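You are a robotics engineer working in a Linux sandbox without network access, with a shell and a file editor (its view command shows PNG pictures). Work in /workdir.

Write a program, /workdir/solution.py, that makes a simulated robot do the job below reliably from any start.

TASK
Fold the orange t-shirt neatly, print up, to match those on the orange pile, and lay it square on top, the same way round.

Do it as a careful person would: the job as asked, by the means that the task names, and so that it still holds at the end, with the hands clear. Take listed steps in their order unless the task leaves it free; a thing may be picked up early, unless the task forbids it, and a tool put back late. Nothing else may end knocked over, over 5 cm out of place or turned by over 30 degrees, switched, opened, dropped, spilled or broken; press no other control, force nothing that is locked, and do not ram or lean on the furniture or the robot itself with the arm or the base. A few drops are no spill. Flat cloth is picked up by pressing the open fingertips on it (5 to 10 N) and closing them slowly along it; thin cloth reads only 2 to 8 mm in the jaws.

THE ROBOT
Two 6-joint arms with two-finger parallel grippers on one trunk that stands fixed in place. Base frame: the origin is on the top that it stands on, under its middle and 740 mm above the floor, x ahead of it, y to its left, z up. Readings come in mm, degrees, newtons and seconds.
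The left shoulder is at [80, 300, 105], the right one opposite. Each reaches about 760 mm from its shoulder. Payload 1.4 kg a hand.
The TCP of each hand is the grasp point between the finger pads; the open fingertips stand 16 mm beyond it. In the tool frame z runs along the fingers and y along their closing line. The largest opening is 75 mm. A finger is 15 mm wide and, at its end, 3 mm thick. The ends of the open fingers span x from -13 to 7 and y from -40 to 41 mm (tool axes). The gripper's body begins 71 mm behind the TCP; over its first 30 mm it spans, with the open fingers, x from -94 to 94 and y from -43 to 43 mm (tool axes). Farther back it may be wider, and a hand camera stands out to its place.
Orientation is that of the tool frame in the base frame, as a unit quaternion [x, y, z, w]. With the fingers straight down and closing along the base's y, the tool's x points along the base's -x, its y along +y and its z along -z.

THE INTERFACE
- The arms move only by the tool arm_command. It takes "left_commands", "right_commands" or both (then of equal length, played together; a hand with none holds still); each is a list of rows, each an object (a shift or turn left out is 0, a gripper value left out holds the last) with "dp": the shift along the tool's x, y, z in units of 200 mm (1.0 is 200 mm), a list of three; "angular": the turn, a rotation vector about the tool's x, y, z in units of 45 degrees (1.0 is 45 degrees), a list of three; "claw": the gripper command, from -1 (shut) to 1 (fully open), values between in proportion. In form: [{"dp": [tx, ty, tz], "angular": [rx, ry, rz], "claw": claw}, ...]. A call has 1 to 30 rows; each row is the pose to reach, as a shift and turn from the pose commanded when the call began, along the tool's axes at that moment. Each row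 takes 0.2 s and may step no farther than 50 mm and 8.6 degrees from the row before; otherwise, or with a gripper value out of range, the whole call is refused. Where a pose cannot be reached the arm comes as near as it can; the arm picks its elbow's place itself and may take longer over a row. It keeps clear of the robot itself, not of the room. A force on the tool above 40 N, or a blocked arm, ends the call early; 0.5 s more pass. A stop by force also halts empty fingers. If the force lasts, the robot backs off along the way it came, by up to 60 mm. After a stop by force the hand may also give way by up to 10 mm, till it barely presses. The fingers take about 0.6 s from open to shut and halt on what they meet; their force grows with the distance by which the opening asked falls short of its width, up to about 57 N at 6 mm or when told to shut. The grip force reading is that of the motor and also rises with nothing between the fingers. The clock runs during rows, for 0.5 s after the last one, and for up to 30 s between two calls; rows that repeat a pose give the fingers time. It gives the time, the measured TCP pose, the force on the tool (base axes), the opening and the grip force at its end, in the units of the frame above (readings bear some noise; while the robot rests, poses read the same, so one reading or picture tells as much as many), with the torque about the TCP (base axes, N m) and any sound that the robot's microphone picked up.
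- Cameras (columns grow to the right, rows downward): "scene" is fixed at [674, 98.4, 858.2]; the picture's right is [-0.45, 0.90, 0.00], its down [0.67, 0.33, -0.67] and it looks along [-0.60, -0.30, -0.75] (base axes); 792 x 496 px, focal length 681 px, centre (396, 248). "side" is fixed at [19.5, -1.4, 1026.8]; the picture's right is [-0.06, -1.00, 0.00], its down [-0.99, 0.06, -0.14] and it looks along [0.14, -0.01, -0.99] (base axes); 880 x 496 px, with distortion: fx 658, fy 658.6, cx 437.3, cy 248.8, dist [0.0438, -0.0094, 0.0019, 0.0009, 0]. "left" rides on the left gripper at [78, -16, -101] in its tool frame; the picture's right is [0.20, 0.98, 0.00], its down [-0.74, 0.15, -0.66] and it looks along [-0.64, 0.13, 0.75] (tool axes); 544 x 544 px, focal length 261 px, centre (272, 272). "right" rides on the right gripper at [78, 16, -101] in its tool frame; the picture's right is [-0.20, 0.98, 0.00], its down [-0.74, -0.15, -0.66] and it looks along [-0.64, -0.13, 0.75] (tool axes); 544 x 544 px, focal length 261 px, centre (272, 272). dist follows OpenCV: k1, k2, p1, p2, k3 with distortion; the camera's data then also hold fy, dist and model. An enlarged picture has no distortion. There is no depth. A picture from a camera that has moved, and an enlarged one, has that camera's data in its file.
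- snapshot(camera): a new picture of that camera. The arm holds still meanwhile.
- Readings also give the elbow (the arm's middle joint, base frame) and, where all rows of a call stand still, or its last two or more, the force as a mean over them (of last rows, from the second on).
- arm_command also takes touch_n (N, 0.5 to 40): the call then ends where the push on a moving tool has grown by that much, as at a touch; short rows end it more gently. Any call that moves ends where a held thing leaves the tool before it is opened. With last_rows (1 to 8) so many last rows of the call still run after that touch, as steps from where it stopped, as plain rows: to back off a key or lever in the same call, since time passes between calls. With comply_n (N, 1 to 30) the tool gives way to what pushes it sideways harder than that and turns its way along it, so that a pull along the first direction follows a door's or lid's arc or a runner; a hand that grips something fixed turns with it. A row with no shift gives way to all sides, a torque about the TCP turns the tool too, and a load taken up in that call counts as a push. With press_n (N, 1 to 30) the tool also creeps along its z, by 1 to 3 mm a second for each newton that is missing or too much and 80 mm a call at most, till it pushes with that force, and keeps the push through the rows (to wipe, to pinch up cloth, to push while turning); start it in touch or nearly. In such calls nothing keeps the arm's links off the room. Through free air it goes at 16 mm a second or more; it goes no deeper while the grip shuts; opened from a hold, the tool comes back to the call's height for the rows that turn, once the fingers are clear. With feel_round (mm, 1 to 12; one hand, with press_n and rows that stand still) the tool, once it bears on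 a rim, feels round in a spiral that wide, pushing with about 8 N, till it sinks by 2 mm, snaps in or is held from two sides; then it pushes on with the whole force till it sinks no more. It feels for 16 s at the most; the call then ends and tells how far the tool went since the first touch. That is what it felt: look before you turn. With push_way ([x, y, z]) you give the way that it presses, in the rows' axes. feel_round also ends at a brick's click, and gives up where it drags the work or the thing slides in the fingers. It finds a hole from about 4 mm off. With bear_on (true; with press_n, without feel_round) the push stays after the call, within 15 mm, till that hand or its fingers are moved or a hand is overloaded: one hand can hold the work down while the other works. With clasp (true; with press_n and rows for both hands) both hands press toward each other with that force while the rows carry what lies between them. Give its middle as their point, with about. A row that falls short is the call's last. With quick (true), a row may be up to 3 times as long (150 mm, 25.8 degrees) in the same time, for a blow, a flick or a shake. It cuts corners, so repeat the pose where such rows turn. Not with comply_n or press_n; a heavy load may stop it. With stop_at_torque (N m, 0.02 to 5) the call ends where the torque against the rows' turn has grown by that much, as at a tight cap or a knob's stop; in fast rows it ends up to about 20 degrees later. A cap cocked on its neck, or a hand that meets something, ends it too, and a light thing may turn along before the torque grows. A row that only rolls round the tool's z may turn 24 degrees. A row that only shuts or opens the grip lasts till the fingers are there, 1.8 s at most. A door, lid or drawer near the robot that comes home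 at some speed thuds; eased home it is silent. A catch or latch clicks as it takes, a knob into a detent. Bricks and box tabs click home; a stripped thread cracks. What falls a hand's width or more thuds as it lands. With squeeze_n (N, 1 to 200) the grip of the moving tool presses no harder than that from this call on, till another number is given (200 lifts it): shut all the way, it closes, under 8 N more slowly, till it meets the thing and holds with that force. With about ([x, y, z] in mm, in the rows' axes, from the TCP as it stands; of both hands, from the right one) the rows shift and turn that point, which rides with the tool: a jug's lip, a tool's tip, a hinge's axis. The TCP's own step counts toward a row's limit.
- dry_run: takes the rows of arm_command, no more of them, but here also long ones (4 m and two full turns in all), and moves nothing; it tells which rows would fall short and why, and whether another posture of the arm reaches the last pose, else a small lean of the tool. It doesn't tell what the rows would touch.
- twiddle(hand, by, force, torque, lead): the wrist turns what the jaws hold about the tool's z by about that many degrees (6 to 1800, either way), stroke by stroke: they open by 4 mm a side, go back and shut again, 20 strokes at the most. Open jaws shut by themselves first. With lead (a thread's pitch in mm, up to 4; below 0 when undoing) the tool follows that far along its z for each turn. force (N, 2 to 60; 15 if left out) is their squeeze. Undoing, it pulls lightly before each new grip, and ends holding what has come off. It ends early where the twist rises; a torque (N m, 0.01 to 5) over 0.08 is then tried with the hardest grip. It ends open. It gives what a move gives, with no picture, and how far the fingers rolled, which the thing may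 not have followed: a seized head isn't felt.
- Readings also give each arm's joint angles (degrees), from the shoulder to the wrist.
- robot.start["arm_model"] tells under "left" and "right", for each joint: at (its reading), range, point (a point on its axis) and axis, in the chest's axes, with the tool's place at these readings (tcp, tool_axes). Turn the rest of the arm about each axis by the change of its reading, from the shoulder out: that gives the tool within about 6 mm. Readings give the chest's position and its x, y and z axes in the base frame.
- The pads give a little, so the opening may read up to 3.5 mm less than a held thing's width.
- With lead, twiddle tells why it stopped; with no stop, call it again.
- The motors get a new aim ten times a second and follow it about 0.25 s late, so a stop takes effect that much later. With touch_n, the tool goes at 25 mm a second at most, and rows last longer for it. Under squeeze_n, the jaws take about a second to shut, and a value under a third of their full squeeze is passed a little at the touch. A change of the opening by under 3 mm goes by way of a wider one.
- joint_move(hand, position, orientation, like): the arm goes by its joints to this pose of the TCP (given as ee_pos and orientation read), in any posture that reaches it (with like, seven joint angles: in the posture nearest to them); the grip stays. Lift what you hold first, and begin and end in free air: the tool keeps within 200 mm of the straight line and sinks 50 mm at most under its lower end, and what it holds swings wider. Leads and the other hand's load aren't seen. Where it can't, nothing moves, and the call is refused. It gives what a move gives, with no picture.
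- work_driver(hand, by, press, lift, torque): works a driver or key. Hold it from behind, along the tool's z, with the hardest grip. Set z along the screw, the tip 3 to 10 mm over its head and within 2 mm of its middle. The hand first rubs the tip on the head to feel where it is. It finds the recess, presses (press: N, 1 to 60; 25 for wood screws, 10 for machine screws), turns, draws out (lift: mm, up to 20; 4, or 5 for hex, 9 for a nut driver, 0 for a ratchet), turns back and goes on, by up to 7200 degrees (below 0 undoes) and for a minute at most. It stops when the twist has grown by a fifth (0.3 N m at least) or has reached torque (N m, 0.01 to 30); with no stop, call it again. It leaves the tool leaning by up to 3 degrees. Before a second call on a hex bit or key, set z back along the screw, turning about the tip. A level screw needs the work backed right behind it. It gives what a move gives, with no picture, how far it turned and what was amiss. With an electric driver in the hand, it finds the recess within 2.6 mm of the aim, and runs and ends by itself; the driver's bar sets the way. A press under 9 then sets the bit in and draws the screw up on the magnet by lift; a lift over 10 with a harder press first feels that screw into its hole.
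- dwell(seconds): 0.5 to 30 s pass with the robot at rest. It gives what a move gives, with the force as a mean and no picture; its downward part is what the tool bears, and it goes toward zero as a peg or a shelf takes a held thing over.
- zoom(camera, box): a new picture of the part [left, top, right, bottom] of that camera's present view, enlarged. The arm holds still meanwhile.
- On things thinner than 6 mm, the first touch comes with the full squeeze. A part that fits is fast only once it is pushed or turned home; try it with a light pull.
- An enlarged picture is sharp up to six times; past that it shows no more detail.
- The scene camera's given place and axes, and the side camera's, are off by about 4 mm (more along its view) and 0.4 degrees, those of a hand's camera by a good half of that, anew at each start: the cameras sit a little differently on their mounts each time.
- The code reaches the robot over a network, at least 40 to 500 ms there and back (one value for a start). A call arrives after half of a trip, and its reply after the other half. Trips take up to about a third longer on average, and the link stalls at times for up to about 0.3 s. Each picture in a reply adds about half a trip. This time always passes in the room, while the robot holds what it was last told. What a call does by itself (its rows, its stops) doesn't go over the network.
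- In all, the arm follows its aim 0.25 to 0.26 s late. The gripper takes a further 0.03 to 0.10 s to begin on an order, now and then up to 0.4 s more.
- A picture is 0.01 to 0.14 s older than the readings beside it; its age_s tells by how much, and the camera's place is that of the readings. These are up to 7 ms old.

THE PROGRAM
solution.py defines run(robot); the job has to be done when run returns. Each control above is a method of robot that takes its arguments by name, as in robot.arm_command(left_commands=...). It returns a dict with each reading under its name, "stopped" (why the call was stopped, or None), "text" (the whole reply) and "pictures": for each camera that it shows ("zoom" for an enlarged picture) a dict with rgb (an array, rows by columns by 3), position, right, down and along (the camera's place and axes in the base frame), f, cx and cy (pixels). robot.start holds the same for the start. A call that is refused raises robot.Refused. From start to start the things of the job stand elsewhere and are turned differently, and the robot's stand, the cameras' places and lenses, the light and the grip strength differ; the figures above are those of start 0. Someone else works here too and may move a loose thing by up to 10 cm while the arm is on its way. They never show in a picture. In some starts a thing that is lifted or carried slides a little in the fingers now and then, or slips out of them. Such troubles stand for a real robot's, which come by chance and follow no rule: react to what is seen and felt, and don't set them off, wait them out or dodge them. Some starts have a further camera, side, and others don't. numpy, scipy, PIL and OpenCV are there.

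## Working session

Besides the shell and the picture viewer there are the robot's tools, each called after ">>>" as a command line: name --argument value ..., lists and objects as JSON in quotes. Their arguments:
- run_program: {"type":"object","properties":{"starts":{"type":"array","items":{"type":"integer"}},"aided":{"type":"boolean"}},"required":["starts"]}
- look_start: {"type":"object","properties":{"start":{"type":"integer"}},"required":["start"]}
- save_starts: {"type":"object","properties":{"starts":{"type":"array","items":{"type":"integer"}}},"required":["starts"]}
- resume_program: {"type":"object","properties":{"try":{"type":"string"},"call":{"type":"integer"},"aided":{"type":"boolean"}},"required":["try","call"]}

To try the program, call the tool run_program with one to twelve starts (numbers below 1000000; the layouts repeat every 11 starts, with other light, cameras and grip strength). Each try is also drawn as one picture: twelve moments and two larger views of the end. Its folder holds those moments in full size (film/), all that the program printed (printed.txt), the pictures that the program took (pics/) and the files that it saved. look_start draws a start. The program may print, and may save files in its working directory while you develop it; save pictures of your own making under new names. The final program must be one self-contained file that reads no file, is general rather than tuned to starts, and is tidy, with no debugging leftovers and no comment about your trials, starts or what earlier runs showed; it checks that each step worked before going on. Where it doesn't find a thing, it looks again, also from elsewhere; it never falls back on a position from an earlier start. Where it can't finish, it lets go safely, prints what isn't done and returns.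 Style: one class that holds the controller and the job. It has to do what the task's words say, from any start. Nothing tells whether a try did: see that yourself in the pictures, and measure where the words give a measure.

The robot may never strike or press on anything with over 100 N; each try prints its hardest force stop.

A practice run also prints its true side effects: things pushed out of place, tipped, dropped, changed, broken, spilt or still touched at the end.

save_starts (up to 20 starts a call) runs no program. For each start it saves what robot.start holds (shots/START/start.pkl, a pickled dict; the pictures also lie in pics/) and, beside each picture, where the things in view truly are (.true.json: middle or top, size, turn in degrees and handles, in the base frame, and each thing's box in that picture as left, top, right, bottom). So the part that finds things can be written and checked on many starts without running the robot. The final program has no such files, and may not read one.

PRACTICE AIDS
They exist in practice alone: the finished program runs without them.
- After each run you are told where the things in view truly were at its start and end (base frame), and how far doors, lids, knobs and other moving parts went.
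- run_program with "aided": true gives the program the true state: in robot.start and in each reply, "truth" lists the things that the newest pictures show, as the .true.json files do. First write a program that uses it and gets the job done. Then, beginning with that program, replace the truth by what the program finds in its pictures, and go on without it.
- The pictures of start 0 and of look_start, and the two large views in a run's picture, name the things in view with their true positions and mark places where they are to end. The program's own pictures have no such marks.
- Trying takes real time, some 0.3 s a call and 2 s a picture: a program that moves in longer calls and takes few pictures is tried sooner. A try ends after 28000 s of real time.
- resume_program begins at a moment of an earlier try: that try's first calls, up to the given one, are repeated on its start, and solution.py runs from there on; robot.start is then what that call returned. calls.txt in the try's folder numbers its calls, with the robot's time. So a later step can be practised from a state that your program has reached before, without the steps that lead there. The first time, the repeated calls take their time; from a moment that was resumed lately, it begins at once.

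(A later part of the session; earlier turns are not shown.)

```bash
cd /workdir && cat src/a_head.py src/b_motion.py
```

```text
"""Fold the orange t-shirt like those on its pile and lay it square on top.

Lengths are in mm and angles in degrees, in the robot's base frame.
"""
from contextlib import suppress
from itertools import product

import cv2
import numpy as np
from scipy import ndimage, optimize
from scipy.spatial.distance import cdist
from scipy.spatial.transform import Rotation, Slerp

HANDS = ('left', 'right')
SIDE = {'left': 1, 'right': -1}
OTHER = {'left': 'right', 'right': 'left'}
BASE = {hand: np.array([60., 300 * SIDE[hand], 105]) for hand in HANDS}
UP = np.array([0., 0, 1])
UPPER_ARM, FOREARM, WRIST, ELBOW_BEND = 264.1, 252.2, 74.2, 13.75
JOINT_LOW = np.array([-145, -84, 44, -85, -85, -115])
JOINT_HIGH = np.array([145, 114, 171, 85, 85, 115])
POSTS = [((10, 0, 30), (-240, 0, 930), 18), ((60, 300, 0), (60, 300, 105), 36), ((60, -300, 0), (60, -300, 105), 36)]
JAW = 45
NEIGHBOUR = 368, 275  # Away from the pile, the next work place begins so far aside and has things so high.

# The top view: a map of the table with x upward and y to the left.
CELL = 2.
MAP_X, MAP_Y = np.meshgrid(np.arange(680, -200, -CELL), np.arange(860, -860, -CELL), indexing='ij')

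# Half the shirt's pattern, as (across from its middle, down from the top of the collar).
COLLAR, SHOULDER, SLEEVE_TIP, CUFF, ARMPIT, HEM = map(np.array, (
    (52., 0), (148., 45), (260., 135), (199., 218), (166., 196), (166., 474)))
PATTERN = np.array([(0, 13), (30, 10), COLLAR, (60, 12), SHOULDER, (206, 85),
                    SLEEVE_TIP, CUFF, ARMPIT, HEM, (0, HEM[1])])
FOLDED_WIDTH, FOLDED_LENGTH = 215., 244.
MIDDLE, SIDE_FOLD = 232., 97.  # Where it is folded: down from the collar, and across from its middle.
GATHERED = 17.  # The cloth that a pinch takes up from each side.
TWO_LAYERS, FOUR_LAYERS = 2.65, 3.9  # The least that the jaws read on them.

# The fingertips' ways in laying the shirt down, as (distance from where they end, height).
HEM_UP = [(385, 130), (305, 205), (210, 247), (160, 215), (103, 158), (47, 92), (0, 36)]
HALVING = [(240, 300), (240, 238), (175, 210), (110, 160), (50, 92), (0, 34)]
ASIDE = [(150, 385), (165, 350), (205, 305), (215, 262), (150, 200), (85, 135), (30, 72), (0, 24)]
STACKING = [(10, 385), (12, 345), (84, 300), (143, 252), (173, 200), (118, 152), (55, 108), (12, 52), (0, 24)]
LETTING_GO = [(-20, 24), (-45, 42)]  # The inner finger tips the pinched ridge over outwards.

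ENOUGH = 12, 15, 19, np.inf  # The misfit on the pile that will do, lay by lay.

FLASK_DOWN, TEXT_DOWN = 163., 201.  # The print on the pattern: the blue in its flask, and its line of text.
FLASK = np.array([-73., 5])  # The blue of the print on a shirt of the pile, as (towards the collar, left).
PILE_TOP, EDGE_HEIGHT, PACKET_TOP = 41., 52., 68.  # Heights of the pile, and of the rim and top of a shirt on it.


def wrap(angle, period=360):
    return (angle + period / 2) % period - period / 2


def unit(vector):
    return vector / max(np.linalg.norm(vector), 1e-9)


def heading(vector):
    return np.degrees(np.arctan2(vector[..., 1], vector[..., 0]))


def towards(angle):
    return np.stack([np.cos(np.radians(angle)), np.sin(np.radians(angle))], -1)


def resample(line, step):
    """Points at even steps along a polyline."""
    along = np.r_[0, np.cumsum(np.linalg.norm(np.diff(line, axis=0), axis=1))]
    at = np.arange(0, along[-1], step)
    return np.stack([np.interp(at, along, line[:, k]) for k in range(line.shape[1])], 1)


def tool_axes(yaw, lean):
    """Tool frames: fingers down, back of the hand to `yaw`, then tipped towards the vector `lean`."""
    yaw, lean = np.radians(yaw), np.radians(lean)
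    tip = Rotation.from_rotvec(np.c_[lean[:, 1], -lean[:, 0], 0 * yaw])
    return (tip * Rotation.from_rotvec(yaw[:, None] * UP)).as_matrix() @ np.diag([-1., 1, -1])


def solve_arm(hand, at, axes):
    """For tool poses: whether the joints allow each, and balls (x, y, z, radius) that cover the arm."""
    def dot(a, b):
        return (a * b).sum(-1)

    def on_tool(*point):
        return at + axes @ np.array(point, float)

    wrist = on_tool(-44, 0, -166)
    swing = heading(wrist - BASE[hand])
    out = np.c_[towards(swing), 0 * swing]
    across = np.cross(UP, out)
    fingers = axes[:, :, 2]
    pitch = np.arctan2(dot(fingers, out), -fingers[:, 2])
    front = out * np.cos(pitch)[:, None] + UP * np.sin(pitch)[:, None]
    knuckle = wrist + WRIST * np.cross(front, across)
    shoulder = BASE[hand] + 20 * out
    far, high = dot(knuckle - shoulder, out), (knuckle - shoulder)[:, 2]
    cosine = (far ** 2 + high ** 2 - UPPER_ARM ** 2 - FOREARM ** 2) / (2 * UPPER_ARM * FOREARM)
    bend = np.arccos(np.clip(cosine, -1, 1))
    lift = np.arctan2(far, high) - np.arctan2(FOREARM * np.sin(bend), UPPER_ARM + FOREARM * np.cos(bend))
    roll = np.arctan2(dot(np.cross(-front, axes[:, :, 0]), fingers), dot(-front, axes[:, :, 0]))
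    joints = np.c_[swing, np.degrees(lift), np.degrees(bend) + ELBOW_BEND,
                   wrap(180 - np.degrees(pitch + lift + bend) - ELBOW_BEND),
                   np.degrees(np.arcsin(np.clip(dot(fingers, across), -1, 1))), np.degrees(roll)]
    allowed = ((joints > JOINT_LOW) & (joints < JOINT_HIGH)).all(1)
    elbow = shoulder + UPPER_ARM * (out * np.sin(lift)[:, None] + UP * np.cos(lift)[:, None])
    parts = [(shoulder, elbow, 5, 42), (elbow, knuckle, 6, 42), (wrist, wrist + 75 * front, 2, 35),
             (wrist, on_tool(-44, 0, -105), 2, 36),
             (on_tool(-75, -28, -80), on_tool(-75, 28, -80), 2, 22),
             (on_tool(-10, -28, -65), on_tool(-10, 28, -65), 2, 22),
             (on_tool(25, 0, -110), on_tool(80, -16 * SIDE[hand], -101), 2, 20),
             (on_tool(-12, 0, -25), on_tool(-3, 0, 5), 2, 18)]
    balls = [np.c_[a + (b - a) * k, np.full(len(at), radius)]
             for a, b, count, radius in parts for k in np.linspace(0, 1, count)]
    return allowed, np.stack(balls, 1)


def arm_gaps(left, right):
    """The gap between the arms for each pairing of their postures, given as balls."""
    gaps = cdist(left[..., :3].reshape(-1, 3), right[..., :3].reshape(-1, 3))
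    gaps -= left[..., 3].reshape(-1, 1)
    gaps -= right[..., 3].ravel()
    return gaps.reshape(left.shape[:2] + right.shape[:2]).min((1, 3))


class ShirtFolder:
    """The arms' controller, the cameras' reading and the job."""

    def __init__(self, robot):
        self.robot = robot
        self.state = robot.start
        self.cameras = [name for name in ('side', 'scene') if name in robot.start['pictures']]
        self.sent, self.aim = {}, {hand: np.full(7, 75.) for hand in HANDS}
        self.adopt_readings()
        self.wall = self.edge = self.limit = np.inf
        self.hem_side = self.pile_side = -1
        self.rest_joints = {hand: robot.start[hand + '_joint angles'] for hand in HANDS}
        self.home = self.pile = None
        self.lower = {True: 0., False: 0.}  # What a fold has fallen short by, for a shirt that lay print up or not.
        self.top, self.offset, self.unsure = PILE_TOP, np.zeros(3), False  # The pile's height; its top print's pose on it.

    # ------------------------------------------------------------------ moving

    def pose(self, hand):
        return (np.array(self.state[hand + '_ee_pos'], float),
                Rotation.from_quat(self.state[hand + '_orientation']).as_matrix())

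    def free(self, hand, at, axes, slack=0):
        """Which tool poses are in reach and clear of the wall, the table, the next work place, the pole and the arm."""
        allowed, balls = solve_arm(hand, at, axes)
        x, y, z, radius = np.moveaxis(balls, -1, 0)
        foot = np.sqrt((x - BASE[hand][0]) ** 2 + (y - BASE[hand][1]) ** 2 + np.maximum(z - 150, 0) ** 2) - radius
        camera = np.linalg.norm(balls[:, :5, :3] - balls[:, -3:-2, :3], axis=2) - radius[:, :5] - radius[:, -3:-2]
        astray = (radius - self.pile_side * y > NEIGHBOUR[0] + slack) & (z - radius < NEIGHBOUR[1] - slack) & (np.abs(x - 150) + radius > 110)
        return (allowed & ~astray[:, 5:].any(1) & ((x + radius).max(1) < self.wall - 14) & ((np.hypot(x, y) - radius).min(1) > 32)
                & (foot[:, -8:].min(1) > 64) & (camera.min(1) > 20)
                & ((z - radius)[:, :-2].min(1) > np.minimum(at[:, 2] - 10, 12)))

    def postures(self, hand, aims):
        """Tool frames for aims (x, y, z, yaw, lean x, lean y), each tipped no more than it must be."""
        tips = np.r_[np.arange(0, 130, 1.5), np.arange(-1.5, -40, -1.5)]
        every = np.repeat(aims, len(tips), 0)
        lean = every[:, 4:6] + np.tile(tips, len(aims))[:, None] * towards(heading(every[:, :3] - BASE[hand]))
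        axes = tool_axes(every[:, 3], lean)
        good = self.free(hand, every[:, :3], axes, slack=16).reshape(len(aims), -1)
        if not good.any(1).all():
            raise RuntimeError(f'the {hand} hand cannot reach {np.round(aims[np.argmin(good.any(1))])}')
        least = np.argmin(np.where(good, np.abs(tips), np.inf), 1)
        return axes.reshape(len(aims), -1, 3, 3)[np.arange(len(aims)), least]

    def plan(self, legs, step=48, turn=8.3, floor=-np.inf):
        """Poses, row by row, for straight legs. A leg gives each hand its new at, yaw, lean or jaw.

        Under `floor` a hand only presses, and keeps the posture that it has there.
        """
        hands = [hand for hand in HANDS if any(hand in leg for leg in legs)]
        aim = {hand: self.aim[hand] for hand in hands}
        path = {hand: [(*self.sent[hand], 0)] for hand in hands}
        knots = np.linspace(0, 1, 13)
        for leg in legs:
            lines, cost = {}, np.zeros(len(knots) - 1)
            for hand in hands:
                goal, end = leg.get(hand, {}), aim[hand].copy()
                end[:3] = goal.get('at', end[:3] + goal.get('by', 0))
                end[3] = goal.get('yaw', end[3])
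                end[4:6] = goal.get('lean', end[4:6])
                end[6] = goal.get('jaw', end[6])
                aims = aim[hand] + knots[:, None] * (end - aim[hand])
                cost = np.maximum(cost, np.linalg.norm(aims[1, :3] - aims[0, :3]) / leg.get('step', step))
                aims[:, 2] = np.maximum(aims[:, 2], floor)
                frames = Rotation.from_matrix([path[hand][-1][1], *self.postures(hand, aims[1:])])
                cost = np.maximum(cost, np.degrees((frames[:-1].inv() * frames[1:]).magnitude()) / turn)
                lines[hand] = aim[hand], end, Slerp(knots, frames)
                aim[hand] = end
            spent = np.r_[0, np.cumsum(cost + 1e-6)]
            count = max(int(np.ceil(spent[-1] - 1e-3)), leg.get('rows', 1))
            for share in np.interp(np.arange(1, count + 1) / count * spent[-1], spent, knots):
                for hand, (begin, end, frames) in lines.items():
                    now = begin + share * (end - begin)
                    path[hand].append((now[:3], frames(share).as_matrix(), now[6] if leg.get('slowly') else end[6]))
        return {hand: rows[1:] for hand, rows in path.items()}, aim

    def commands(self, path):
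        """Poses as rows relative to the poses last commanded."""
        rows = {}
        for hand, poses in path.items():
            at, axes = self.sent[hand]
            rows[hand + '_commands'] = [
                {'dp': (axes.T @ (to - at) / 200).tolist(),
                 'angular': (np.degrees(Rotation.from_matrix(axes.T @ frame).as_rotvec()) / 45).tolist(),
                 'claw': float(jaw / 37.5 - 1)} for to, frame, jaw in poses]
        return rows

    def move(self, *legs, quick=False, floor=-np.inf):
        """Play the legs; raises RuntimeError where the arms did not get to the end."""
        path, aim = self.plan(legs, 140, 25) if quick else self.plan(legs, floor=floor)
        for first in range(0, len(next(iter(path.values()))), 30):
            part = {hand: poses[first:first + 30] for hand, poses in path.items()}
            self.state = self.robot.arm_command(**self.commands(part), **({'quick': True} if quick else {}))
            self.sent.update({hand: poses[-1][:2] for hand, poses in part.items()})
            lag = max(np.linalg.norm(self.lag(hand)) for hand in part)
            if self.state['stopped'] or 'out of reach' in self.state['text'] or lag > 60:
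                self.adopt_readings(part)
                raise RuntimeError(f"a move ended early ({self.state['stopped'] or 'it fell short'})")
        self.aim.update(aim)

    def lag(self, hand):
        """How far the soft arm has stayed behind its command."""
        return self.sent[hand][0] - self.pose(hand)[0]

    def adopt_readings(self, hands=HANDS):
        """Take the measured poses for the commanded ones, as after a stop."""
        for hand in hands:
            at, axes = self.sent[hand] = self.pose(hand)
            lean = np.degrees(np.arccos(np.clip(-axes[2, 2], -1, 1))) * unit(axes[:2, 2])
            back = tool_axes(np.zeros(1), lean[None])[0].T @ axes[:, 0]
            outward = self.outward(hand, at)
            yaw = outward + wrap(-heading(back) - outward)
            self.aim[hand] = np.r_[at, yaw, lean, self.aim[hand][6]]

    def passable(self, *legs):
        """Whether the arms could play these legs without meeting each other."""
        try:
            path, _ = self.plan(legs)
        except RuntimeError:
            return False
        rows = len(next(iter(path.values())))
        some = np.unique(np.linspace(0, rows - 1, 30).round().astype(int))
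        path = {hand: [poses[k] for k in some] for hand, poses in path.items()}
        poses = ([self.sent[hand]] + path.get(hand, [self.sent[hand]] * len(some)) for hand in HANDS)
        gaps = np.diag(arm_gaps(*(solve_arm(hand, *(np.array([pose[k] for pose in rows]) for k in (0, 1)))[1]
                                  for hand, rows in zip(HANDS, poses))))
        return (gaps.min() > min(gaps[0], gaps[-1], 50) - 18
                and 'short' not in self.robot.dry_run(**self.commands(path))['text'])

    @staticmethod
    def outward(hand, at):
        return heading(np.asarray(at[:2]) - BASE[hand][:2])

    @staticmethod
    def ahead(at):
        """The place, or one before it from where a hand gets round its own foot."""
        return np.maximum(at, [240, -np.inf, 0])

    def resting(self, hand):
        """A place from where the arm hides little of the table."""
        at = [320, 345 * SIDE[hand], 360]
        return {'at': at, 'yaw': self.outward(hand, at), 'lean': 0, 'jaw': JAW}

    def swing(self, hand, goal):
        """Take one hand round its own foot to a goal, at the greater of the two heights."""
        here, there = self.aim[hand], np.r_[goal['at'], goal['yaw'], np.zeros(2) + goal['lean']]
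        half = (here[:6] + there) / 2
        out = half[:2] - BASE[hand][:2]
        via = np.r_[BASE[hand][:2] + max(np.linalg.norm(out), 270) * unit(out), max(here[2], there[2])]
        self.move({hand: {'at': via, 'yaw': self.rolled(hand, via, half[3]), 'lean': half[4:]}}, {hand: goal})

    def travel(self, *legs):
        """Play the legs with the hands together or in turn, whichever keeps them apart; false where neither does."""
        in_turn = [[{hand: leg[hand]} for leg in legs] for hand in legs[0]]
        orders = (in_turn, in_turn[::-1])
        for way in (legs, *(sum(order, []) for order in orders), *(sum(zip(*order), ()) for order in orders)):
            if self.passable(*way):
                self.move(*way)
                return True
        return False

    def release(self, hands=HANDS, rest=True):
        """Open the fingers, draw them up out of the cloth and go to rest."""
        self.move({**{hand: {'by': UP, 'jaw': JAW} for hand in hands}, 'rows': 3}, {hand: {'by': 55 * UP} for hand in hands})
        legs = [{hand: {'at': self.ahead(self.aim[hand][:3] + 50 * UP)} for hand in hands}]
        if rest:
            ways = {hand: [max(self.aim[hand][0], 270), max(SIDE[hand] * self.aim[hand][1], 130) * SIDE[hand], 280]
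                    for hand in hands}
            legs += [{hand: {'at': at, 'yaw': self.rolled(hand, at, self.aim[hand][3], 90), 'lean': 0} for hand, at in ways.items()},
                     {hand: self.resting(hand) for hand in hands}]
        if not self.travel(*legs) or rest and max(np.linalg.norm(self.lag(hand)) for hand in hands) > 15:
            self.recover()

    def recover(self):
        """Set down what is held, open both hands and bring them to rest by their joints."""
        def attempt(*legs):
            with suppress(RuntimeError, self.robot.Refused):
                self.move(*legs)

        holding = [hand for hand in HANDS if self.holds(hand) and self.aim[hand][2] > 150]
        if holding:
            attempt(*({hand: {'at': [320, 120 * SIDE[hand], z], 'yaw': -35 * SIDE[hand], 'lean': 0} for hand in holding}
                      for z in (max(self.aim[hand][2] for hand in holding), 130)))
        waiting = sorted(HANDS, key=lambda hand: -SIDE[hand] * self.aim[hand][1])
        for back in (0, 50, 100):
            for hand in waiting:
                self.aim[hand][6] = JAW
                self.state = self.robot.arm_command(**self.commands({hand: [(*self.sent[hand], JAW)] * 3}))
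                aside = back * np.r_[unit(np.array(self.resting(hand)['at'][:2]) - self.aim[hand][:2]), 0]
                attempt({hand: {'by': aside + max(200 - self.aim[hand][2], 0) * UP}})
            waiting = [hand for hand in waiting if not self.swing_home(hand)]
        if waiting:
            raise RuntimeError('an arm is stuck')

    def swing_home(self, hand):
        """Bring a hand to rest by its joints; false where it did not get there."""
        rest = self.resting(hand)
        aim = np.r_[rest['at'], rest['yaw'], 0, 0, JAW]
        axes = self.postures(hand, aim[None])[0]
        try:
            self.state = self.robot.joint_move(hand=hand, position=rest['at'], like=self.rest_joints[hand],
                                               orientation=Rotation.from_matrix(axes).as_quat().tolist())
        except self.robot.Refused:
            return False
        self.aim[hand], self.sent[hand] = aim, (aim[:3], axes)
        if np.linalg.norm(self.lag(hand)) > 30:
            self.adopt_readings([hand])
            return False
        return True

    # ---------------------------------------------------------------- pinching

    def pinch_poses(self, hand, spot, inward, height=0, play=25, jaw=JAW, backs=(180, 0)):
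        """Ways to set both fingertips at `spot`, closing across the direction `inward`, as (cost, goal)."""
        back, skew, tip = (grid.ravel() for grid in np.meshgrid(
            backs, play * np.arange(-2.4, 2.5, .4), np.arange(-25, 41, 5.), indexing='ij'))
        outward = self.outward(hand, spot)
        yaw = outward + wrap(inward + back + skew - outward)
        lean = tip[:, None] * towards(yaw)
        axes = tool_axes(yaw, lean)
        at = np.r_[spot, height] - 16 * axes[:, :, 2] * [1, 1, 0]
        good = self.free(hand, at + 5 * UP, axes) & self.free(hand, at + 85 * UP, axes) & (np.abs(yaw - outward) < 110)
        cost = (skew / play) ** 2 + (tip / 25) ** 2 + ((yaw - outward) / 110) ** 2
        return [(cost[k], {'at': at[k] + 70 * UP, 'yaw': yaw[k], 'lean': lean[k], 'jaw': jaw}) for k in np.flatnonzero(good)]

    def best_pair(self, ways, drops=(0,)):
        """From the hands' (cost, goal) lists, the cheapest goals that keep the arms apart: (cost, goals)."""
        ways = {hand: sorted(options, key=lambda way: way[0])[:150] for hand, options in ways.items()}
        if not all(ways.values()):
            return np.inf, None

        def balls(hand, drop):
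            if hand not in ways:
                return solve_arm(hand, *(part[None] for part in self.sent[hand]))[1]
            at, yaw, lean = (np.array([goal[key] for _, goal in ways[hand]]) for key in ('at', 'yaw', 'lean'))
            return solve_arm(hand, at - drop * UP, tool_axes(yaw, lean))[1]

        gaps = np.min([arm_gaps(balls('left', drop), balls('right', drop)) for drop in drops], 0)
        costs = np.add.outer(*([cost for cost, _ in ways.get(hand, [(0, None)])] for hand in HANDS))
        costs = costs + np.exp((48 - gaps) / 12)
        best = np.unravel_index(np.argmin(costs), costs.shape)
        return costs[best], {hand: ways[hand][k][1] for hand, k in zip(HANDS, best) if hand in ways}

    def keep_apart(self, stops):
        """Legs through stops of {hand: (place of the pinch, yaw)}, with the hands turned and tipped to stay apart."""
        change = np.array(list(product((-10, 0, 10), *[(-21, -12, -5, 0, 5, 12, 21)] * 2)))
        last, legs = {hand: np.r_[0, self.aim[hand][4:6]] for hand in HANDS}, []
        for stop in stops:
            ways = {}
            for hand, (tip, yaw) in stop.items():
                new = last[hand] + change
                axes = tool_axes(yaw + new[:, 0], new[:, 1:])
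                at = tip - 12 * axes[:, :, 2]
                cost = (change ** 2).sum(1) / 900 + (new ** 2) @ [1 / 400, 1 / 3600, 1 / 3600]
                ways[hand] = [(cost[k], {'at': at[k], 'yaw': yaw + new[k, 0], 'lean': new[k, 1:]})
                              for k in np.flatnonzero(self.free(hand, at, axes))]
            goals = self.best_pair(ways)[1]
            if not goals:
                raise RuntimeError('the arms cannot pass each other')
            last = {hand: np.r_[goal['yaw'] - stop[hand][1], goal['lean']] for hand, goal in goals.items()}
            legs.append(goals)
        return legs

    def hover(self, goals):
        """Bring open hands to their goals from above, or from farther apart; false where there is no way."""
        middle = np.mean([goal['at'] for goal in goals.values()], 0)
        ways = [{hand: self.ahead(goal['at'] + 40 * UP) for hand, goal in goals.items()}]
        ways += [{hand: goal['at'] + up * UP + apart * unit(goal['at'] - middle) for hand, goal in goals.items()}
                 for up, apart in ((40, 0), (30, 25), (80, 25), (80, 60))]
        return any(self.travel({hand: {**goal, 'at': way[hand]} for hand, goal in goals.items()}, goals) for way in ways)

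    def pinch(self, goals, height=0, lift=45):
        """From their goals, press the open fingertips on the cloth, close them slowly along it and lift a little."""
        depths = {hand: min((np.sum((goal['at'] - BASE[hand])[:2] ** 2) + 230 ** 2) / 1e4, 38) for hand, goal in goals.items()}

        def above(rise, pressing, **more):
            return {hand: {'at': np.r_[goal['at'][:2], height + 20 + rise - pressing * depths[hand]], **more}
                    for hand, goal in goals.items()}

        closing = above(1.6, 1), {**above(.6, 1, jaw=0), 'rows': 5, 'slowly': True}
        lifting = {**above(0, 1, jaw=0), 'rows': 3}, above(5, 0), {**above(lift, 0), 'step': 30}
        legs = above(22, 0), {**above(2, 1), 'step': 12}, *closing, *lifting
        for tries_left in (2, 1, 0):
            try:
                return self.move(*legs, floor=height + 16)
            except RuntimeError:
                if not tries_left or not self.state['stopped']:
                    raise
                legs = lifting if 'held thing' in self.state['stopped'] else ({**above(2, 1), 'step': 4}, *closing, *lifting)

    def holds(self, hand):
        return self.aim[hand][6] < 10 and self.state[hand + '_grip_width'] > .8

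    def pinch_any(self, *choices, height=0, lift=45, least=None, view=None, **options):
        """Pinch by the best of some choices of {hand: (spot, inward)}; gives {hand: (its error of aim, jaw)}, or None.

        With a view of the shirt, each hand corrects its aim by its own camera.
        A hand whose jaws read under its `least` has missed the lower layers and pinches again, wider;
        one that has missed a tip pinches farther in.
        """
        def best_goals(grips):
            return self.best_pair({hand: self.pinch_poses(hand, *grip, height, **options) for hand, grip in grips.items()},
                                  (-15, 65))

        found = [(*best_goals(grips), grips) for grips in choices]
        found.sort(key=lambda way: way[0] - sum(SIDE[hand] * spot[1] for hand, (spot, _) in way[2].items()) / 100)
        for cost, goals, grips in found:
            if cost < 30 and self.hover(goals):
                errors = dict.fromkeys(goals, np.zeros(2))
                if view:
                    seen = {hand: self.aim_error(hand, view, spot) for hand, (spot, _) in grips.items()}
                    cost, better = best_goals({hand: (spot - seen[hand], inward) for hand, (spot, inward) in grips.items()})
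                    if cost < 30 and self.travel(better):
                        goals, errors = better, seen
                self.pinch(goals, height, lift)
                for _ in range(3 if least else 2):
                    thin = {hand: goal for hand, goal in goals.items()
                            if not self.holds(hand) or least and self.state[hand + '_grip_width'] < least[hand]}
                    for hand, goal in thin.items():
                        goal['jaw'] += 8
                        goal['at'] = goal['at'] + np.r_[(0 if least else 10) * towards(grips[hand][1]), 0]
                    if thin:
                        self.move({hand: {'by': (10 - lift) * UP} for hand in thin},
                                  {**{hand: {'jaw': goal['jaw']} for hand, goal in thin.items()}, 'rows': 3}, thin)
                        self.pinch(thin, height, lift)
                if all(map(self.holds, goals)):
                    return {hand: (errors[hand], goal['jaw']) for hand, goal in goals.items()}
                self.release(list(goals))
                break
        return None

    def rolled(self, hand, at, yaw, most=103):
        """The yaw nearest to the one asked that the wrist allows here."""
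        outward = self.outward(hand, at)
        return np.clip(yaw, outward - most, outward + most)
```

```bash
cd /workdir && cat src/c_vision.py
```

```text
    # ----------------------------------------------------------------- looking

    @staticmethod
    def project(picture, points):
        """Column, row and depth of base-frame points in a picture."""
        ray = points - np.asarray(picture['position'])
        depth = ray @ np.asarray(picture['along'])
        x, y = (ray @ np.asarray(picture[axis]) / np.maximum(depth, 1) for axis in ('right', 'down'))
        if picture.get('dist') is not None:
            k1, k2, p1, p2, k3 = picture['dist']
            r = np.minimum(x * x + y * y, 3)
            gain = 1 + k1 * r + k2 * r ** 2 + k3 * r ** 3
            x, y = (x * gain + 2 * p1 * x * y + p2 * (r + 2 * x * x),
                    y * gain + p1 * (r + 2 * y * y) + 2 * p2 * x * y)
        return picture['cx'] + picture['f'] * x, picture['cy'] + picture.get('fy', picture['f']) * y, depth

    @staticmethod
    def orange(rgb):
        shade = np.log(cv2.GaussianBlur(rgb.astype('f4'), (0, 0), .7) + 4)
        return (shade[..., 0] - shade[..., 1] > .33) & (shade[..., 1] - shade[..., 2] > .3)

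    def hidden(self, picture, **poses):
        """What the robot hides in a picture, with its hands where they are or at other poses."""
        arms = [solve_arm(hand, *(part[None] for part in poses.get(hand, self.pose(hand))))[1][0] for hand in HANDS]
        balls = np.vstack(arms + [np.c_[np.linspace(foot, top, 40), np.full(40, radius)] for foot, top, radius in POSTS])
        hidden = np.zeros(picture['rgb'].shape[:2], 'u1')
        for column, row, depth, radius in zip(*self.project(picture, balls[:, :3]), balls[:, 3]):
            if depth > 60 and max(abs(column), abs(row)) < 5000:
                cv2.circle(hidden, (int(column), int(row)), int((radius + 14) * picture['f'] / depth), 1, -1)
        return hidden > 0

    def top_view(self, picture, height):
        """A picture laid on the map at a height: what is orange, what is in sight, and its colours."""
        rgb = np.ascontiguousarray(picture['rgb'])
        cloth = self.orange(rgb)
        column, row, depth = self.project(picture, np.dstack([MAP_X, MAP_Y, np.full_like(MAP_X, height)]))

        def onto_map(image):
            return cv2.remap(image, column.astype('f4') - .5, row.astype('f4') - .5, cv2.INTER_LINEAR)

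        seen = (onto_map((~self.hidden(picture) | ndimage.binary_fill_holes(cloth)).astype('f4')) > .9) & (depth > 0)
        return (onto_map(cloth.astype('f4')) > .5) & seen, seen, onto_map(rgb)

    def snapshot(self, camera):
        return self.robot.snapshot(camera=camera)['pictures'][camera]

    def out_of_the_way(self, pictures, points):
        """{hand: goal} for the resting arm that bares most of some points to the cameras; empty where none does."""
        best = 40, {}
        for hand, swing in product(HANDS, (-55, -25, 55, 90)):
            if np.allclose(self.aim[hand][:3], self.resting(hand)['at']):
                yaw = SIDE[hand] * swing
                at = np.r_[BASE[hand][:2] + 250 * towards(yaw), 330]
                pose = {hand: (at, self.postures(hand, np.r_[at, yaw, 0, 0][None])[0])}
                bared = sum(ndimage.map_coordinates(~self.hidden(picture, **pose), self.project(picture, points)[1::-1], order=0)
                            for picture in pictures)
                if np.count_nonzero(bared) > best[0]:
                    best = np.count_nonzero(bared), {hand: {'at': at, 'yaw': yaw, 'lean': 0}}
        return best[1]

    def sight(self, height):
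        """The fixed cameras' top views of the table, merged; an arm that hides some of the shirt is drawn aside."""
        table = (np.abs(MAP_Y) < 380) & (self.beyond(self.pile, np.dstack([MAP_X, MAP_Y])) > 22)
        cloth, seen = np.zeros((2,) + MAP_X.shape, bool)
        rgb, aside = np.zeros(MAP_X.shape + (3,), 'u1'), {}
        for _ in range(3):
            for hand, goal in aside.items():
                self.swing(hand, goal)
            pictures = [self.snapshot(camera) for camera in self.cameras]
            for orange, visible, colours in (self.top_view(picture, height) for picture in pictures):
                new = visible & ~seen
                cloth[new], rgb[new] = (orange & table)[new], colours[new]
                seen |= visible
            for hand in aside:
                self.swing(hand, self.resting(hand))
            unseen = table & ~seen & (ndimage.binary_dilation(cloth, iterations=4) if cloth.any() else MAP_X > 0)
            aside = self.out_of_the_way(pictures, np.c_[MAP_X[unseen], MAP_Y[unseen], np.full(unseen.sum(), height)])
            if not aside:
                break
        return cloth, seen, rgb

    def look(self, height=5):
        """The shirt as the fixed cameras see it: its mask, outline, print, and where the table is in sight."""
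        cloth, seen, rgb = self.sight(height)
        labels, count = ndimage.label(ndimage.binary_fill_holes(ndimage.binary_closing(cloth, iterations=2)))
        if not count:
            raise RuntimeError('the shirt is not in sight')
        mask = labels == 1 + np.argmax(np.bincount(labels.ravel())[1:])
        border = max(cv2.findContours(mask.astype('u1'), cv2.RETR_EXTERNAL, cv2.CHAIN_APPROX_NONE)[0], key=len)[:, 0]
        border = np.c_[MAP_X[border[:, 1], 0], MAP_Y[0, border[:, 0]]]
        outline = resample(ndimage.gaussian_filter1d(border, 1.2, axis=0, mode='wrap'), 4)
        printed = ndimage.binary_erosion(mask, iterations=4) & ~cloth & seen & (rgb[..., 2] > 1.8 * np.median(rgb[cloth][:, 2]))
        return {'mask': mask, 'seen': seen, 'rgb': rgb, 'outline': outline, 'print': printed,
                'points': np.c_[MAP_X[mask], MAP_Y[mask]], 'height': height,
                'outside': CELL * (ndimage.distance_transform_edt(~mask) - ndimage.distance_transform_edt(mask))}

    def rim(self, picture, height, spot, radius):
        """Points near a spot where a picture shows the cloth's edge against the table."""
        cloth, _, rgb = self.top_view(picture, height)
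        near = cloth & (np.hypot(MAP_X - spot[0], MAP_Y - spot[1]) < radius)
        if near.any():
            table = ndimage.binary_opening(~cloth & (rgb.min(2) > .45 * np.median(rgb[near][:, 0])), iterations=3)
            table = ndimage.binary_dilation(table, iterations=8, mask=~cloth)  # Across the edge's shadow.
            near &= ndimage.binary_dilation(table, iterations=2)
        return np.c_[MAP_X[near], MAP_Y[near]]

    def register(self, rim, view, bulge=0):
        """The small shift that lays points of the cloth's edge on its outline in a view."""
        rim = rim[np.abs(self.sample(view['outside'], rim)) < 32]
        if len(rim) < 25:
            return np.zeros(2)
        return optimize.least_squares(
            lambda shift: np.r_[self.sample(view['outside'], rim + shift) - bulge + CELL, shift, shift],
            [1., 1], loss='soft_l1', f_scale=4, diff_step=.05).x

    def aim_error(self, hand, view, spot):
        """How far a hand lies from where it reads, by where its camera sees the shirt's outline near a spot."""
        picture = self.snapshot(hand)
        ray = picture['position'] - np.r_[spot, view['height']]
        bulge = view['height'] * (np.linalg.norm(ray) / ray[2] - 1)  # A round edge seen aslant seems wider.
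        shift = self.register(self.rim(picture, view['height'], spot, 90), view, bulge)
        return .8 * shift  # The fingertips lie nearer to the wrist than the table does.

    def survey_table(self):
        """Find how far the table goes, and whether a wall or a drop ends it."""
        found = []
        for camera in self.cameras:
            orange, seen, rgb = self.top_view(self.snapshot(camera), 0)
            shade = np.ma.array(np.log(rgb.mean(2) + 4), mask=orange | ~seen | (np.abs(MAP_Y) > 300))
            change = np.abs(shade[:-4] - shade[2:-2]) + np.abs(shade[4:] - shade[2:-2])
            strength = np.ma.median(change, 1).filled(0) * (change.count(1) > 40) * (MAP_X[2:-2, 0] > 380)
            row = np.argmax(strength) + 2
            if strength.max() > .09 and row > 6:
                beyond, before = np.ma.median(shade[max(row - 20, 0):row - 3]), np.ma.median(shade[row + 30:row + 50])
                found.append((MAP_X[row, 0], bool(beyond - before < -.5)))
        self.edge, drop = found[0] if found else (540., False)
        self.wall = np.inf if drop else self.edge
        self.limit = self.edge - (12 if drop else 56)

    @staticmethod
    def sample(image, points, order=1):
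        """Values of a map at table points."""
        cells = [(MAP_X[0, 0] - points[..., 0]) / CELL, (MAP_Y[0, 0] - points[..., 1]) / CELL]
        return ndimage.map_coordinates(image.astype('f4'), cells, order=order, mode='nearest')

    @staticmethod
    def match(outline, shape, usable):
        """Where a piece of the pattern fits the outline best: the error, and a function that places its points."""
        chain = resample(shape, 4)
        centre = chain.mean(0)
        best = (np.inf,)
        for direction in (1, -1):
            index = (np.arange(len(outline))[:, None] + direction * np.arange(len(chain))) % len(outline)
            pieces = outline[index] @ [1, 1j]
            middle = pieces.mean(1, keepdims=True)
            flip = np.array([1, 1j * direction])
            model = (chain - centre) @ flip
            turn = np.exp(1j * np.angle((pieces - middle) @ model.conj()))[:, None]
            error = np.sqrt(np.mean(np.abs(pieces - middle - turn * model) ** 2, 1))
            error += 1e3 * (1 - usable[index].mean(1))
            k = np.argmin(error)
            if error[k] < best[0]:
                best = error[k], middle[k, 0], turn[k, 0], flip
        error, middle, turn, flip = best

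        def place(point):
            z = middle + turn * ((point - centre) @ flip)
            return np.array([z.real, z.imag])

        return error, place

    @staticmethod
    def bends(outline, span=6):
        """How sharply the outline turns at each point; corners are positive, notches negative."""
        ahead, behind = np.roll(outline, -span, 0) - outline, outline - np.roll(outline, span, 0)
        return wrap(heading(ahead) - heading(behind))

    def corner_near(self, view, spot, within=30):
        """The sharpest corner of the outline near a spot, or the spot itself."""
        outline = view['outline']
        distance = np.linalg.norm(outline - spot, axis=1)
        score = np.where(distance < within, self.bends(outline) - distance / 2, -np.inf)
        return outline[np.argmax(score)] if score.max() > 25 else spot

    def grip_at(self, view, tip, depth=18):
        """A grip on a tip of the cloth: (spot, direction into the cloth), kept on the table and off the wall."""
        points = view['points']
        distance = np.linalg.norm(points - tip, axis=1)
        inward = unit(points[distance < distance.min() + 45].mean(0) - tip)
        spot = tip + depth * inward
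        spot[0] = min(spot[0], self.limit)
        return spot, heading(inward)

    def find_sleeve(self, view):
        """A sleeve that lies free on the far side: its tip and where that puts the other shoulder, or None."""
        outline, best = view['outline'], (7.5, None)
        for opening, underarm, splay in product((1, .8, .62), (1, .4), (60, 90, 120)):
            cuff = SLEEVE_TIP + opening * (CUFF - SLEEVE_TIP)
            armpit = cuff + underarm * (ARMPIT - CUFF)
            shape = np.array([(SHOULDER + PATTERN[5]) / 2, PATTERN[5], SLEEVE_TIP, cuff, armpit,
                              armpit + 55 * towards(splay)])
            error, place = self.match(outline, shape, outline[:, 0] > 190)
            error += (1 - opening) * 2 + (1 - underarm) * 2 + abs(splay - 90) / 50
            if error < best[0]:
                best = error, (self.corner_near(view, place(SLEEVE_TIP)), place(SHOULDER * [-1, 1]))
        return best[1]

    def find_corner(self, view, ends):
        """A free corner from which a straight edge, as long as a hem, runs to one of the held ends: (corner, hand)."""
        outline, found = view['outline'], []
        bends = self.bends(outline, 8)
        peaks = (bends > 55) & (bends == ndimage.maximum_filter1d(bends, 15, mode='wrap'))
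        for k, (hand, end), way in product(np.flatnonzero(peaks), ends.items(), (1, -1)):
            corner = self.corner_near(view, outline[k], 15)
            edge = outline[(k + way * np.arange(4, 42)) % len(outline)] - corner
            along = unit(end - corner)
            stray = np.abs(edge @ [-along[1], along[0]]).mean()
            length = np.linalg.norm(end - corner)
            if corner[0] > end[0] + 90 and 170 < length < 350 and edge[-1] @ along > 130 and stray < 22:
                found.append((stray - length / 10, corner, hand))
        return min(found, key=lambda one: one[0])[1:] if found else None

    def find_hem(self, view):
        """Both hem corners, where the hem lies free at its full length."""
        best = (np.inf,)
        for half in (HEM[0], HEM[0] - 12):
            shape = np.array([[half, 360], [half, HEM[1]], [-half, HEM[1]], [-half, 360]])
            error, place = self.match(view['outline'], shape, view['outline'][:, 0] > 190)
            if error < best[0]:
                best = error, place(shape[1]), place(shape[2])
        return [self.corner_near(view, corner) for corner in best[1:]] if best[0] < 13 else None

    @staticmethod
    def blue(rgb):
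        red, green, blue = np.moveaxis(rgb.astype(float), -1, 0)
        return (blue > 1.15 * red) & (blue > 1.08 * green)

    def find_flask(self, view):
        """The middle of the blue in the print, or None where the print does not show."""
        found = view['print'] & self.blue(view['rgb'])
        return np.array([MAP_X[found].mean(), MAP_Y[found].mean()]) if found.sum() > 100 else None

    def read_lie(self, view, down):
        """The lie of a shirt with its hem roughly towards `down`, by its flask and the line of text under that."""
        flask = self.find_flask(view)
        if flask is None:
            raise RuntimeError('the print does not show')
        turns = down + np.arange(-25, 25, .25)
        below = (np.c_[MAP_X[view['print']], MAP_Y[view['print']]] - flask) @ towards(turns).T
        down = turns[np.argmax(np.exp(-((FLASK_DOWN + below - TEXT_DOWN) / 7) ** 2).sum(0))]
        return np.r_[flask - FLASK_DOWN * towards(down), down]

    def read_print(self, picture, near, top):
        """The printed flask nearest to a place: the middle of its blue, the heading of its neck, and the cloth around.

        The heading is None where the neck is hidden, and all is None where no print shows.
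        """
        cloth, _, rgb = self.top_view(picture, top)
        labels, _ = ndimage.label(self.blue(rgb))
        found = []
        for label in 1 + np.flatnonzero(np.bincount(labels.ravel())[1:] > 300 / CELL ** 2):
            flask = np.array([MAP_X[labels == label].mean(), MAP_Y[labels == label].mean()])
            distance = np.hypot(MAP_X - flask[0], MAP_Y - flask[1])
            if cloth[distance < 65].mean() > .3 and np.linalg.norm(flask - near) < 260:
                found.append((flask, distance))
        if not found:
            return None, None, None
        flask, distance = min(found, key=lambda one: np.linalg.norm(one[0] - near))
        around = cloth & (distance < 80)

        def part_at(mask, where):
            labels, _ = ndimage.label(mask)
            return labels == 1 + np.argmax(np.bincount(labels[where], minlength=2)[1:])

        ink = part_at(~cloth & (distance < 75) & (rgb[..., 2] > 1.8 * np.median(rgb[around][:, 2])), distance < 12)
        neck = ink & (distance > 50)
        neck = np.c_[MAP_X[neck], MAP_Y[neck]] - flask
        collar = None
        if len(neck) > 40:
            alike = np.abs(wrap(heading(neck)[:, None] - heading(neck))) < 20
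            collar = heading(neck[alike[np.argmax(alike.sum(1))]].mean(0))
        redness = np.log(rgb[..., 0] + 4.) - np.log(rgb[..., 1] + 4.)
        cloth &= redness > .68 * np.median(redness[around])
        cloth = part_at(ndimage.binary_opening(ndimage.binary_fill_holes(
            ndimage.binary_closing(cloth, iterations=3)), iterations=2), around)
        return flask, collar, np.c_[MAP_X[cloth], MAP_Y[cloth]]

    def place_print(self, picture, half, pose):
        """How the halved shirt's print lies off a pose on the pile, as (along, across, turn), and the share that shows."""
        cloth, _, rgb = self.top_view(picture, PACKET_TOP)
        inside = self.beyond(pose, np.dstack([MAP_X, MAP_Y])) < -3
        if (cloth & inside).sum() < 2000:
            return np.zeros(3), 0.
        bright = ~cloth & (rgb[..., 2] > .55 * np.median(rgb[cloth & inside][:, 0]))
        ink = ndimage.binary_closing(bright & ~ndimage.binary_propagation(bright & ~inside, mask=bright), iterations=3)
        model = ndimage.binary_closing(half['view']['print'], iterations=3)

        def patch(image, pose, size):
            return self.sample(image, self.on_packet(pose, np.mgrid[-size:size + 1:CELL, -size:size + 1:CELL][..., None]))

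        shown = patch(np.where(ink, 1, -.5 * cloth), pose, 170)
        turns = np.arange(-15, 15.1, .5)
        scores = np.array([cv2.matchTemplate(shown, patch(model, half['pose'] - [0, 0, turn], 124), cv2.TM_CCORR) for turn in turns])
        errors = np.stack(np.meshgrid(turns, *[np.arange(-46, 47, CELL)] * 2, indexing='ij'), -1)[..., [1, 2, 0]]
        scores = scores / model.sum() - errors ** 2 @ [2e-5, 2e-5, 2e-4]
        return errors.reshape(-1, 3)[np.argmax(scores)], scores.max()

    def on_table(self, lie, points):
        """Pattern points on the table, for a shirt with its collar at lie[:2] and its hem towards lie[2]."""
        points = np.asarray(points, float)
        return lie[:2] + points[..., :1] * towards(lie[2] - 90) + points[..., 1:] * towards(lie[2])

    def in_pattern(self, lie, points):
        """Table points as (across, down) of a shirt that lies so."""
        return (points - lie[:2]) @ (self.on_table(lie, np.eye(2)) - lie[:2]).T

    def find_fold(self, view, lie):
        """The fold of a halved shirt, in the pattern: its slope, how far down it lies, and how wavy it is."""
        across, along = self.in_pattern(lie, view['points']).T
        sides = np.percentile(across[along > np.percentile(along, 99) - 50], [1, 99])
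        slices = np.linspace(*np.clip(sides + [35, -35], -120, 120), 18)
        ends = np.array([along[np.abs(across - middle) < 3].max(initial=0) for middle in slices])
        slope, bottom = np.polyfit(slices, ends, 1)
        return slope, bottom, np.std(ends - slope * slices)

    def fit_pattern(self, view, down):
        """Fit the pattern to a shirt with its hem roughly towards `down`.

        Gives the lie, how much the shirt is shorter than the pattern, and the misfit of the body and of the sleeves.
        """
        rim = resample(np.vstack([PATTERN[::-1] * [-1, 1], PATTERN[1:]]), 6)
        distance = view['outside']
        clear = ndimage.binary_erosion(view['seen'], iterations=4) & (MAP_X < self.edge - 8)
        sleeve = (np.abs(rim[:, 0]) > 150) & (rim[:, 1] < 235)
        lie = np.array([0., 0, down])
        across, along = self.in_pattern(lie, view['points']).T
        side = np.percentile(across[along > along.max() - 180], 98)
        fit = np.r_[self.on_table(lie, [side - HEM[0], along.max() - HEM[1] + 10]), down, 10]

        def laid(fit):
            return self.on_table(fit, rim - np.outer(rim[:, 1] > 260, [0, fit[3]]))

        for scale in (30, 12, 5):
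            used = self.sample(clear, laid(fit), 0) > 0
            if used.sum() < 60:
                return fit[:3], 0, np.inf, np.inf
            fit = optimize.least_squares(
                lambda fit: np.r_[self.sample(distance, laid(fit)[used]) * np.where(sleeve[used], .4, 1), fit[3] / 8],
                fit, loss='cauchy', f_scale=scale, x_scale=[1, 1, .2, 1]).x
        error = np.abs(self.sample(distance, laid(fit)))
        return fit[:3], fit[3], np.percentile(error[used & ~sleeve], 95), np.percentile(np.r_[0, error[used & sleeve]], 90)
```

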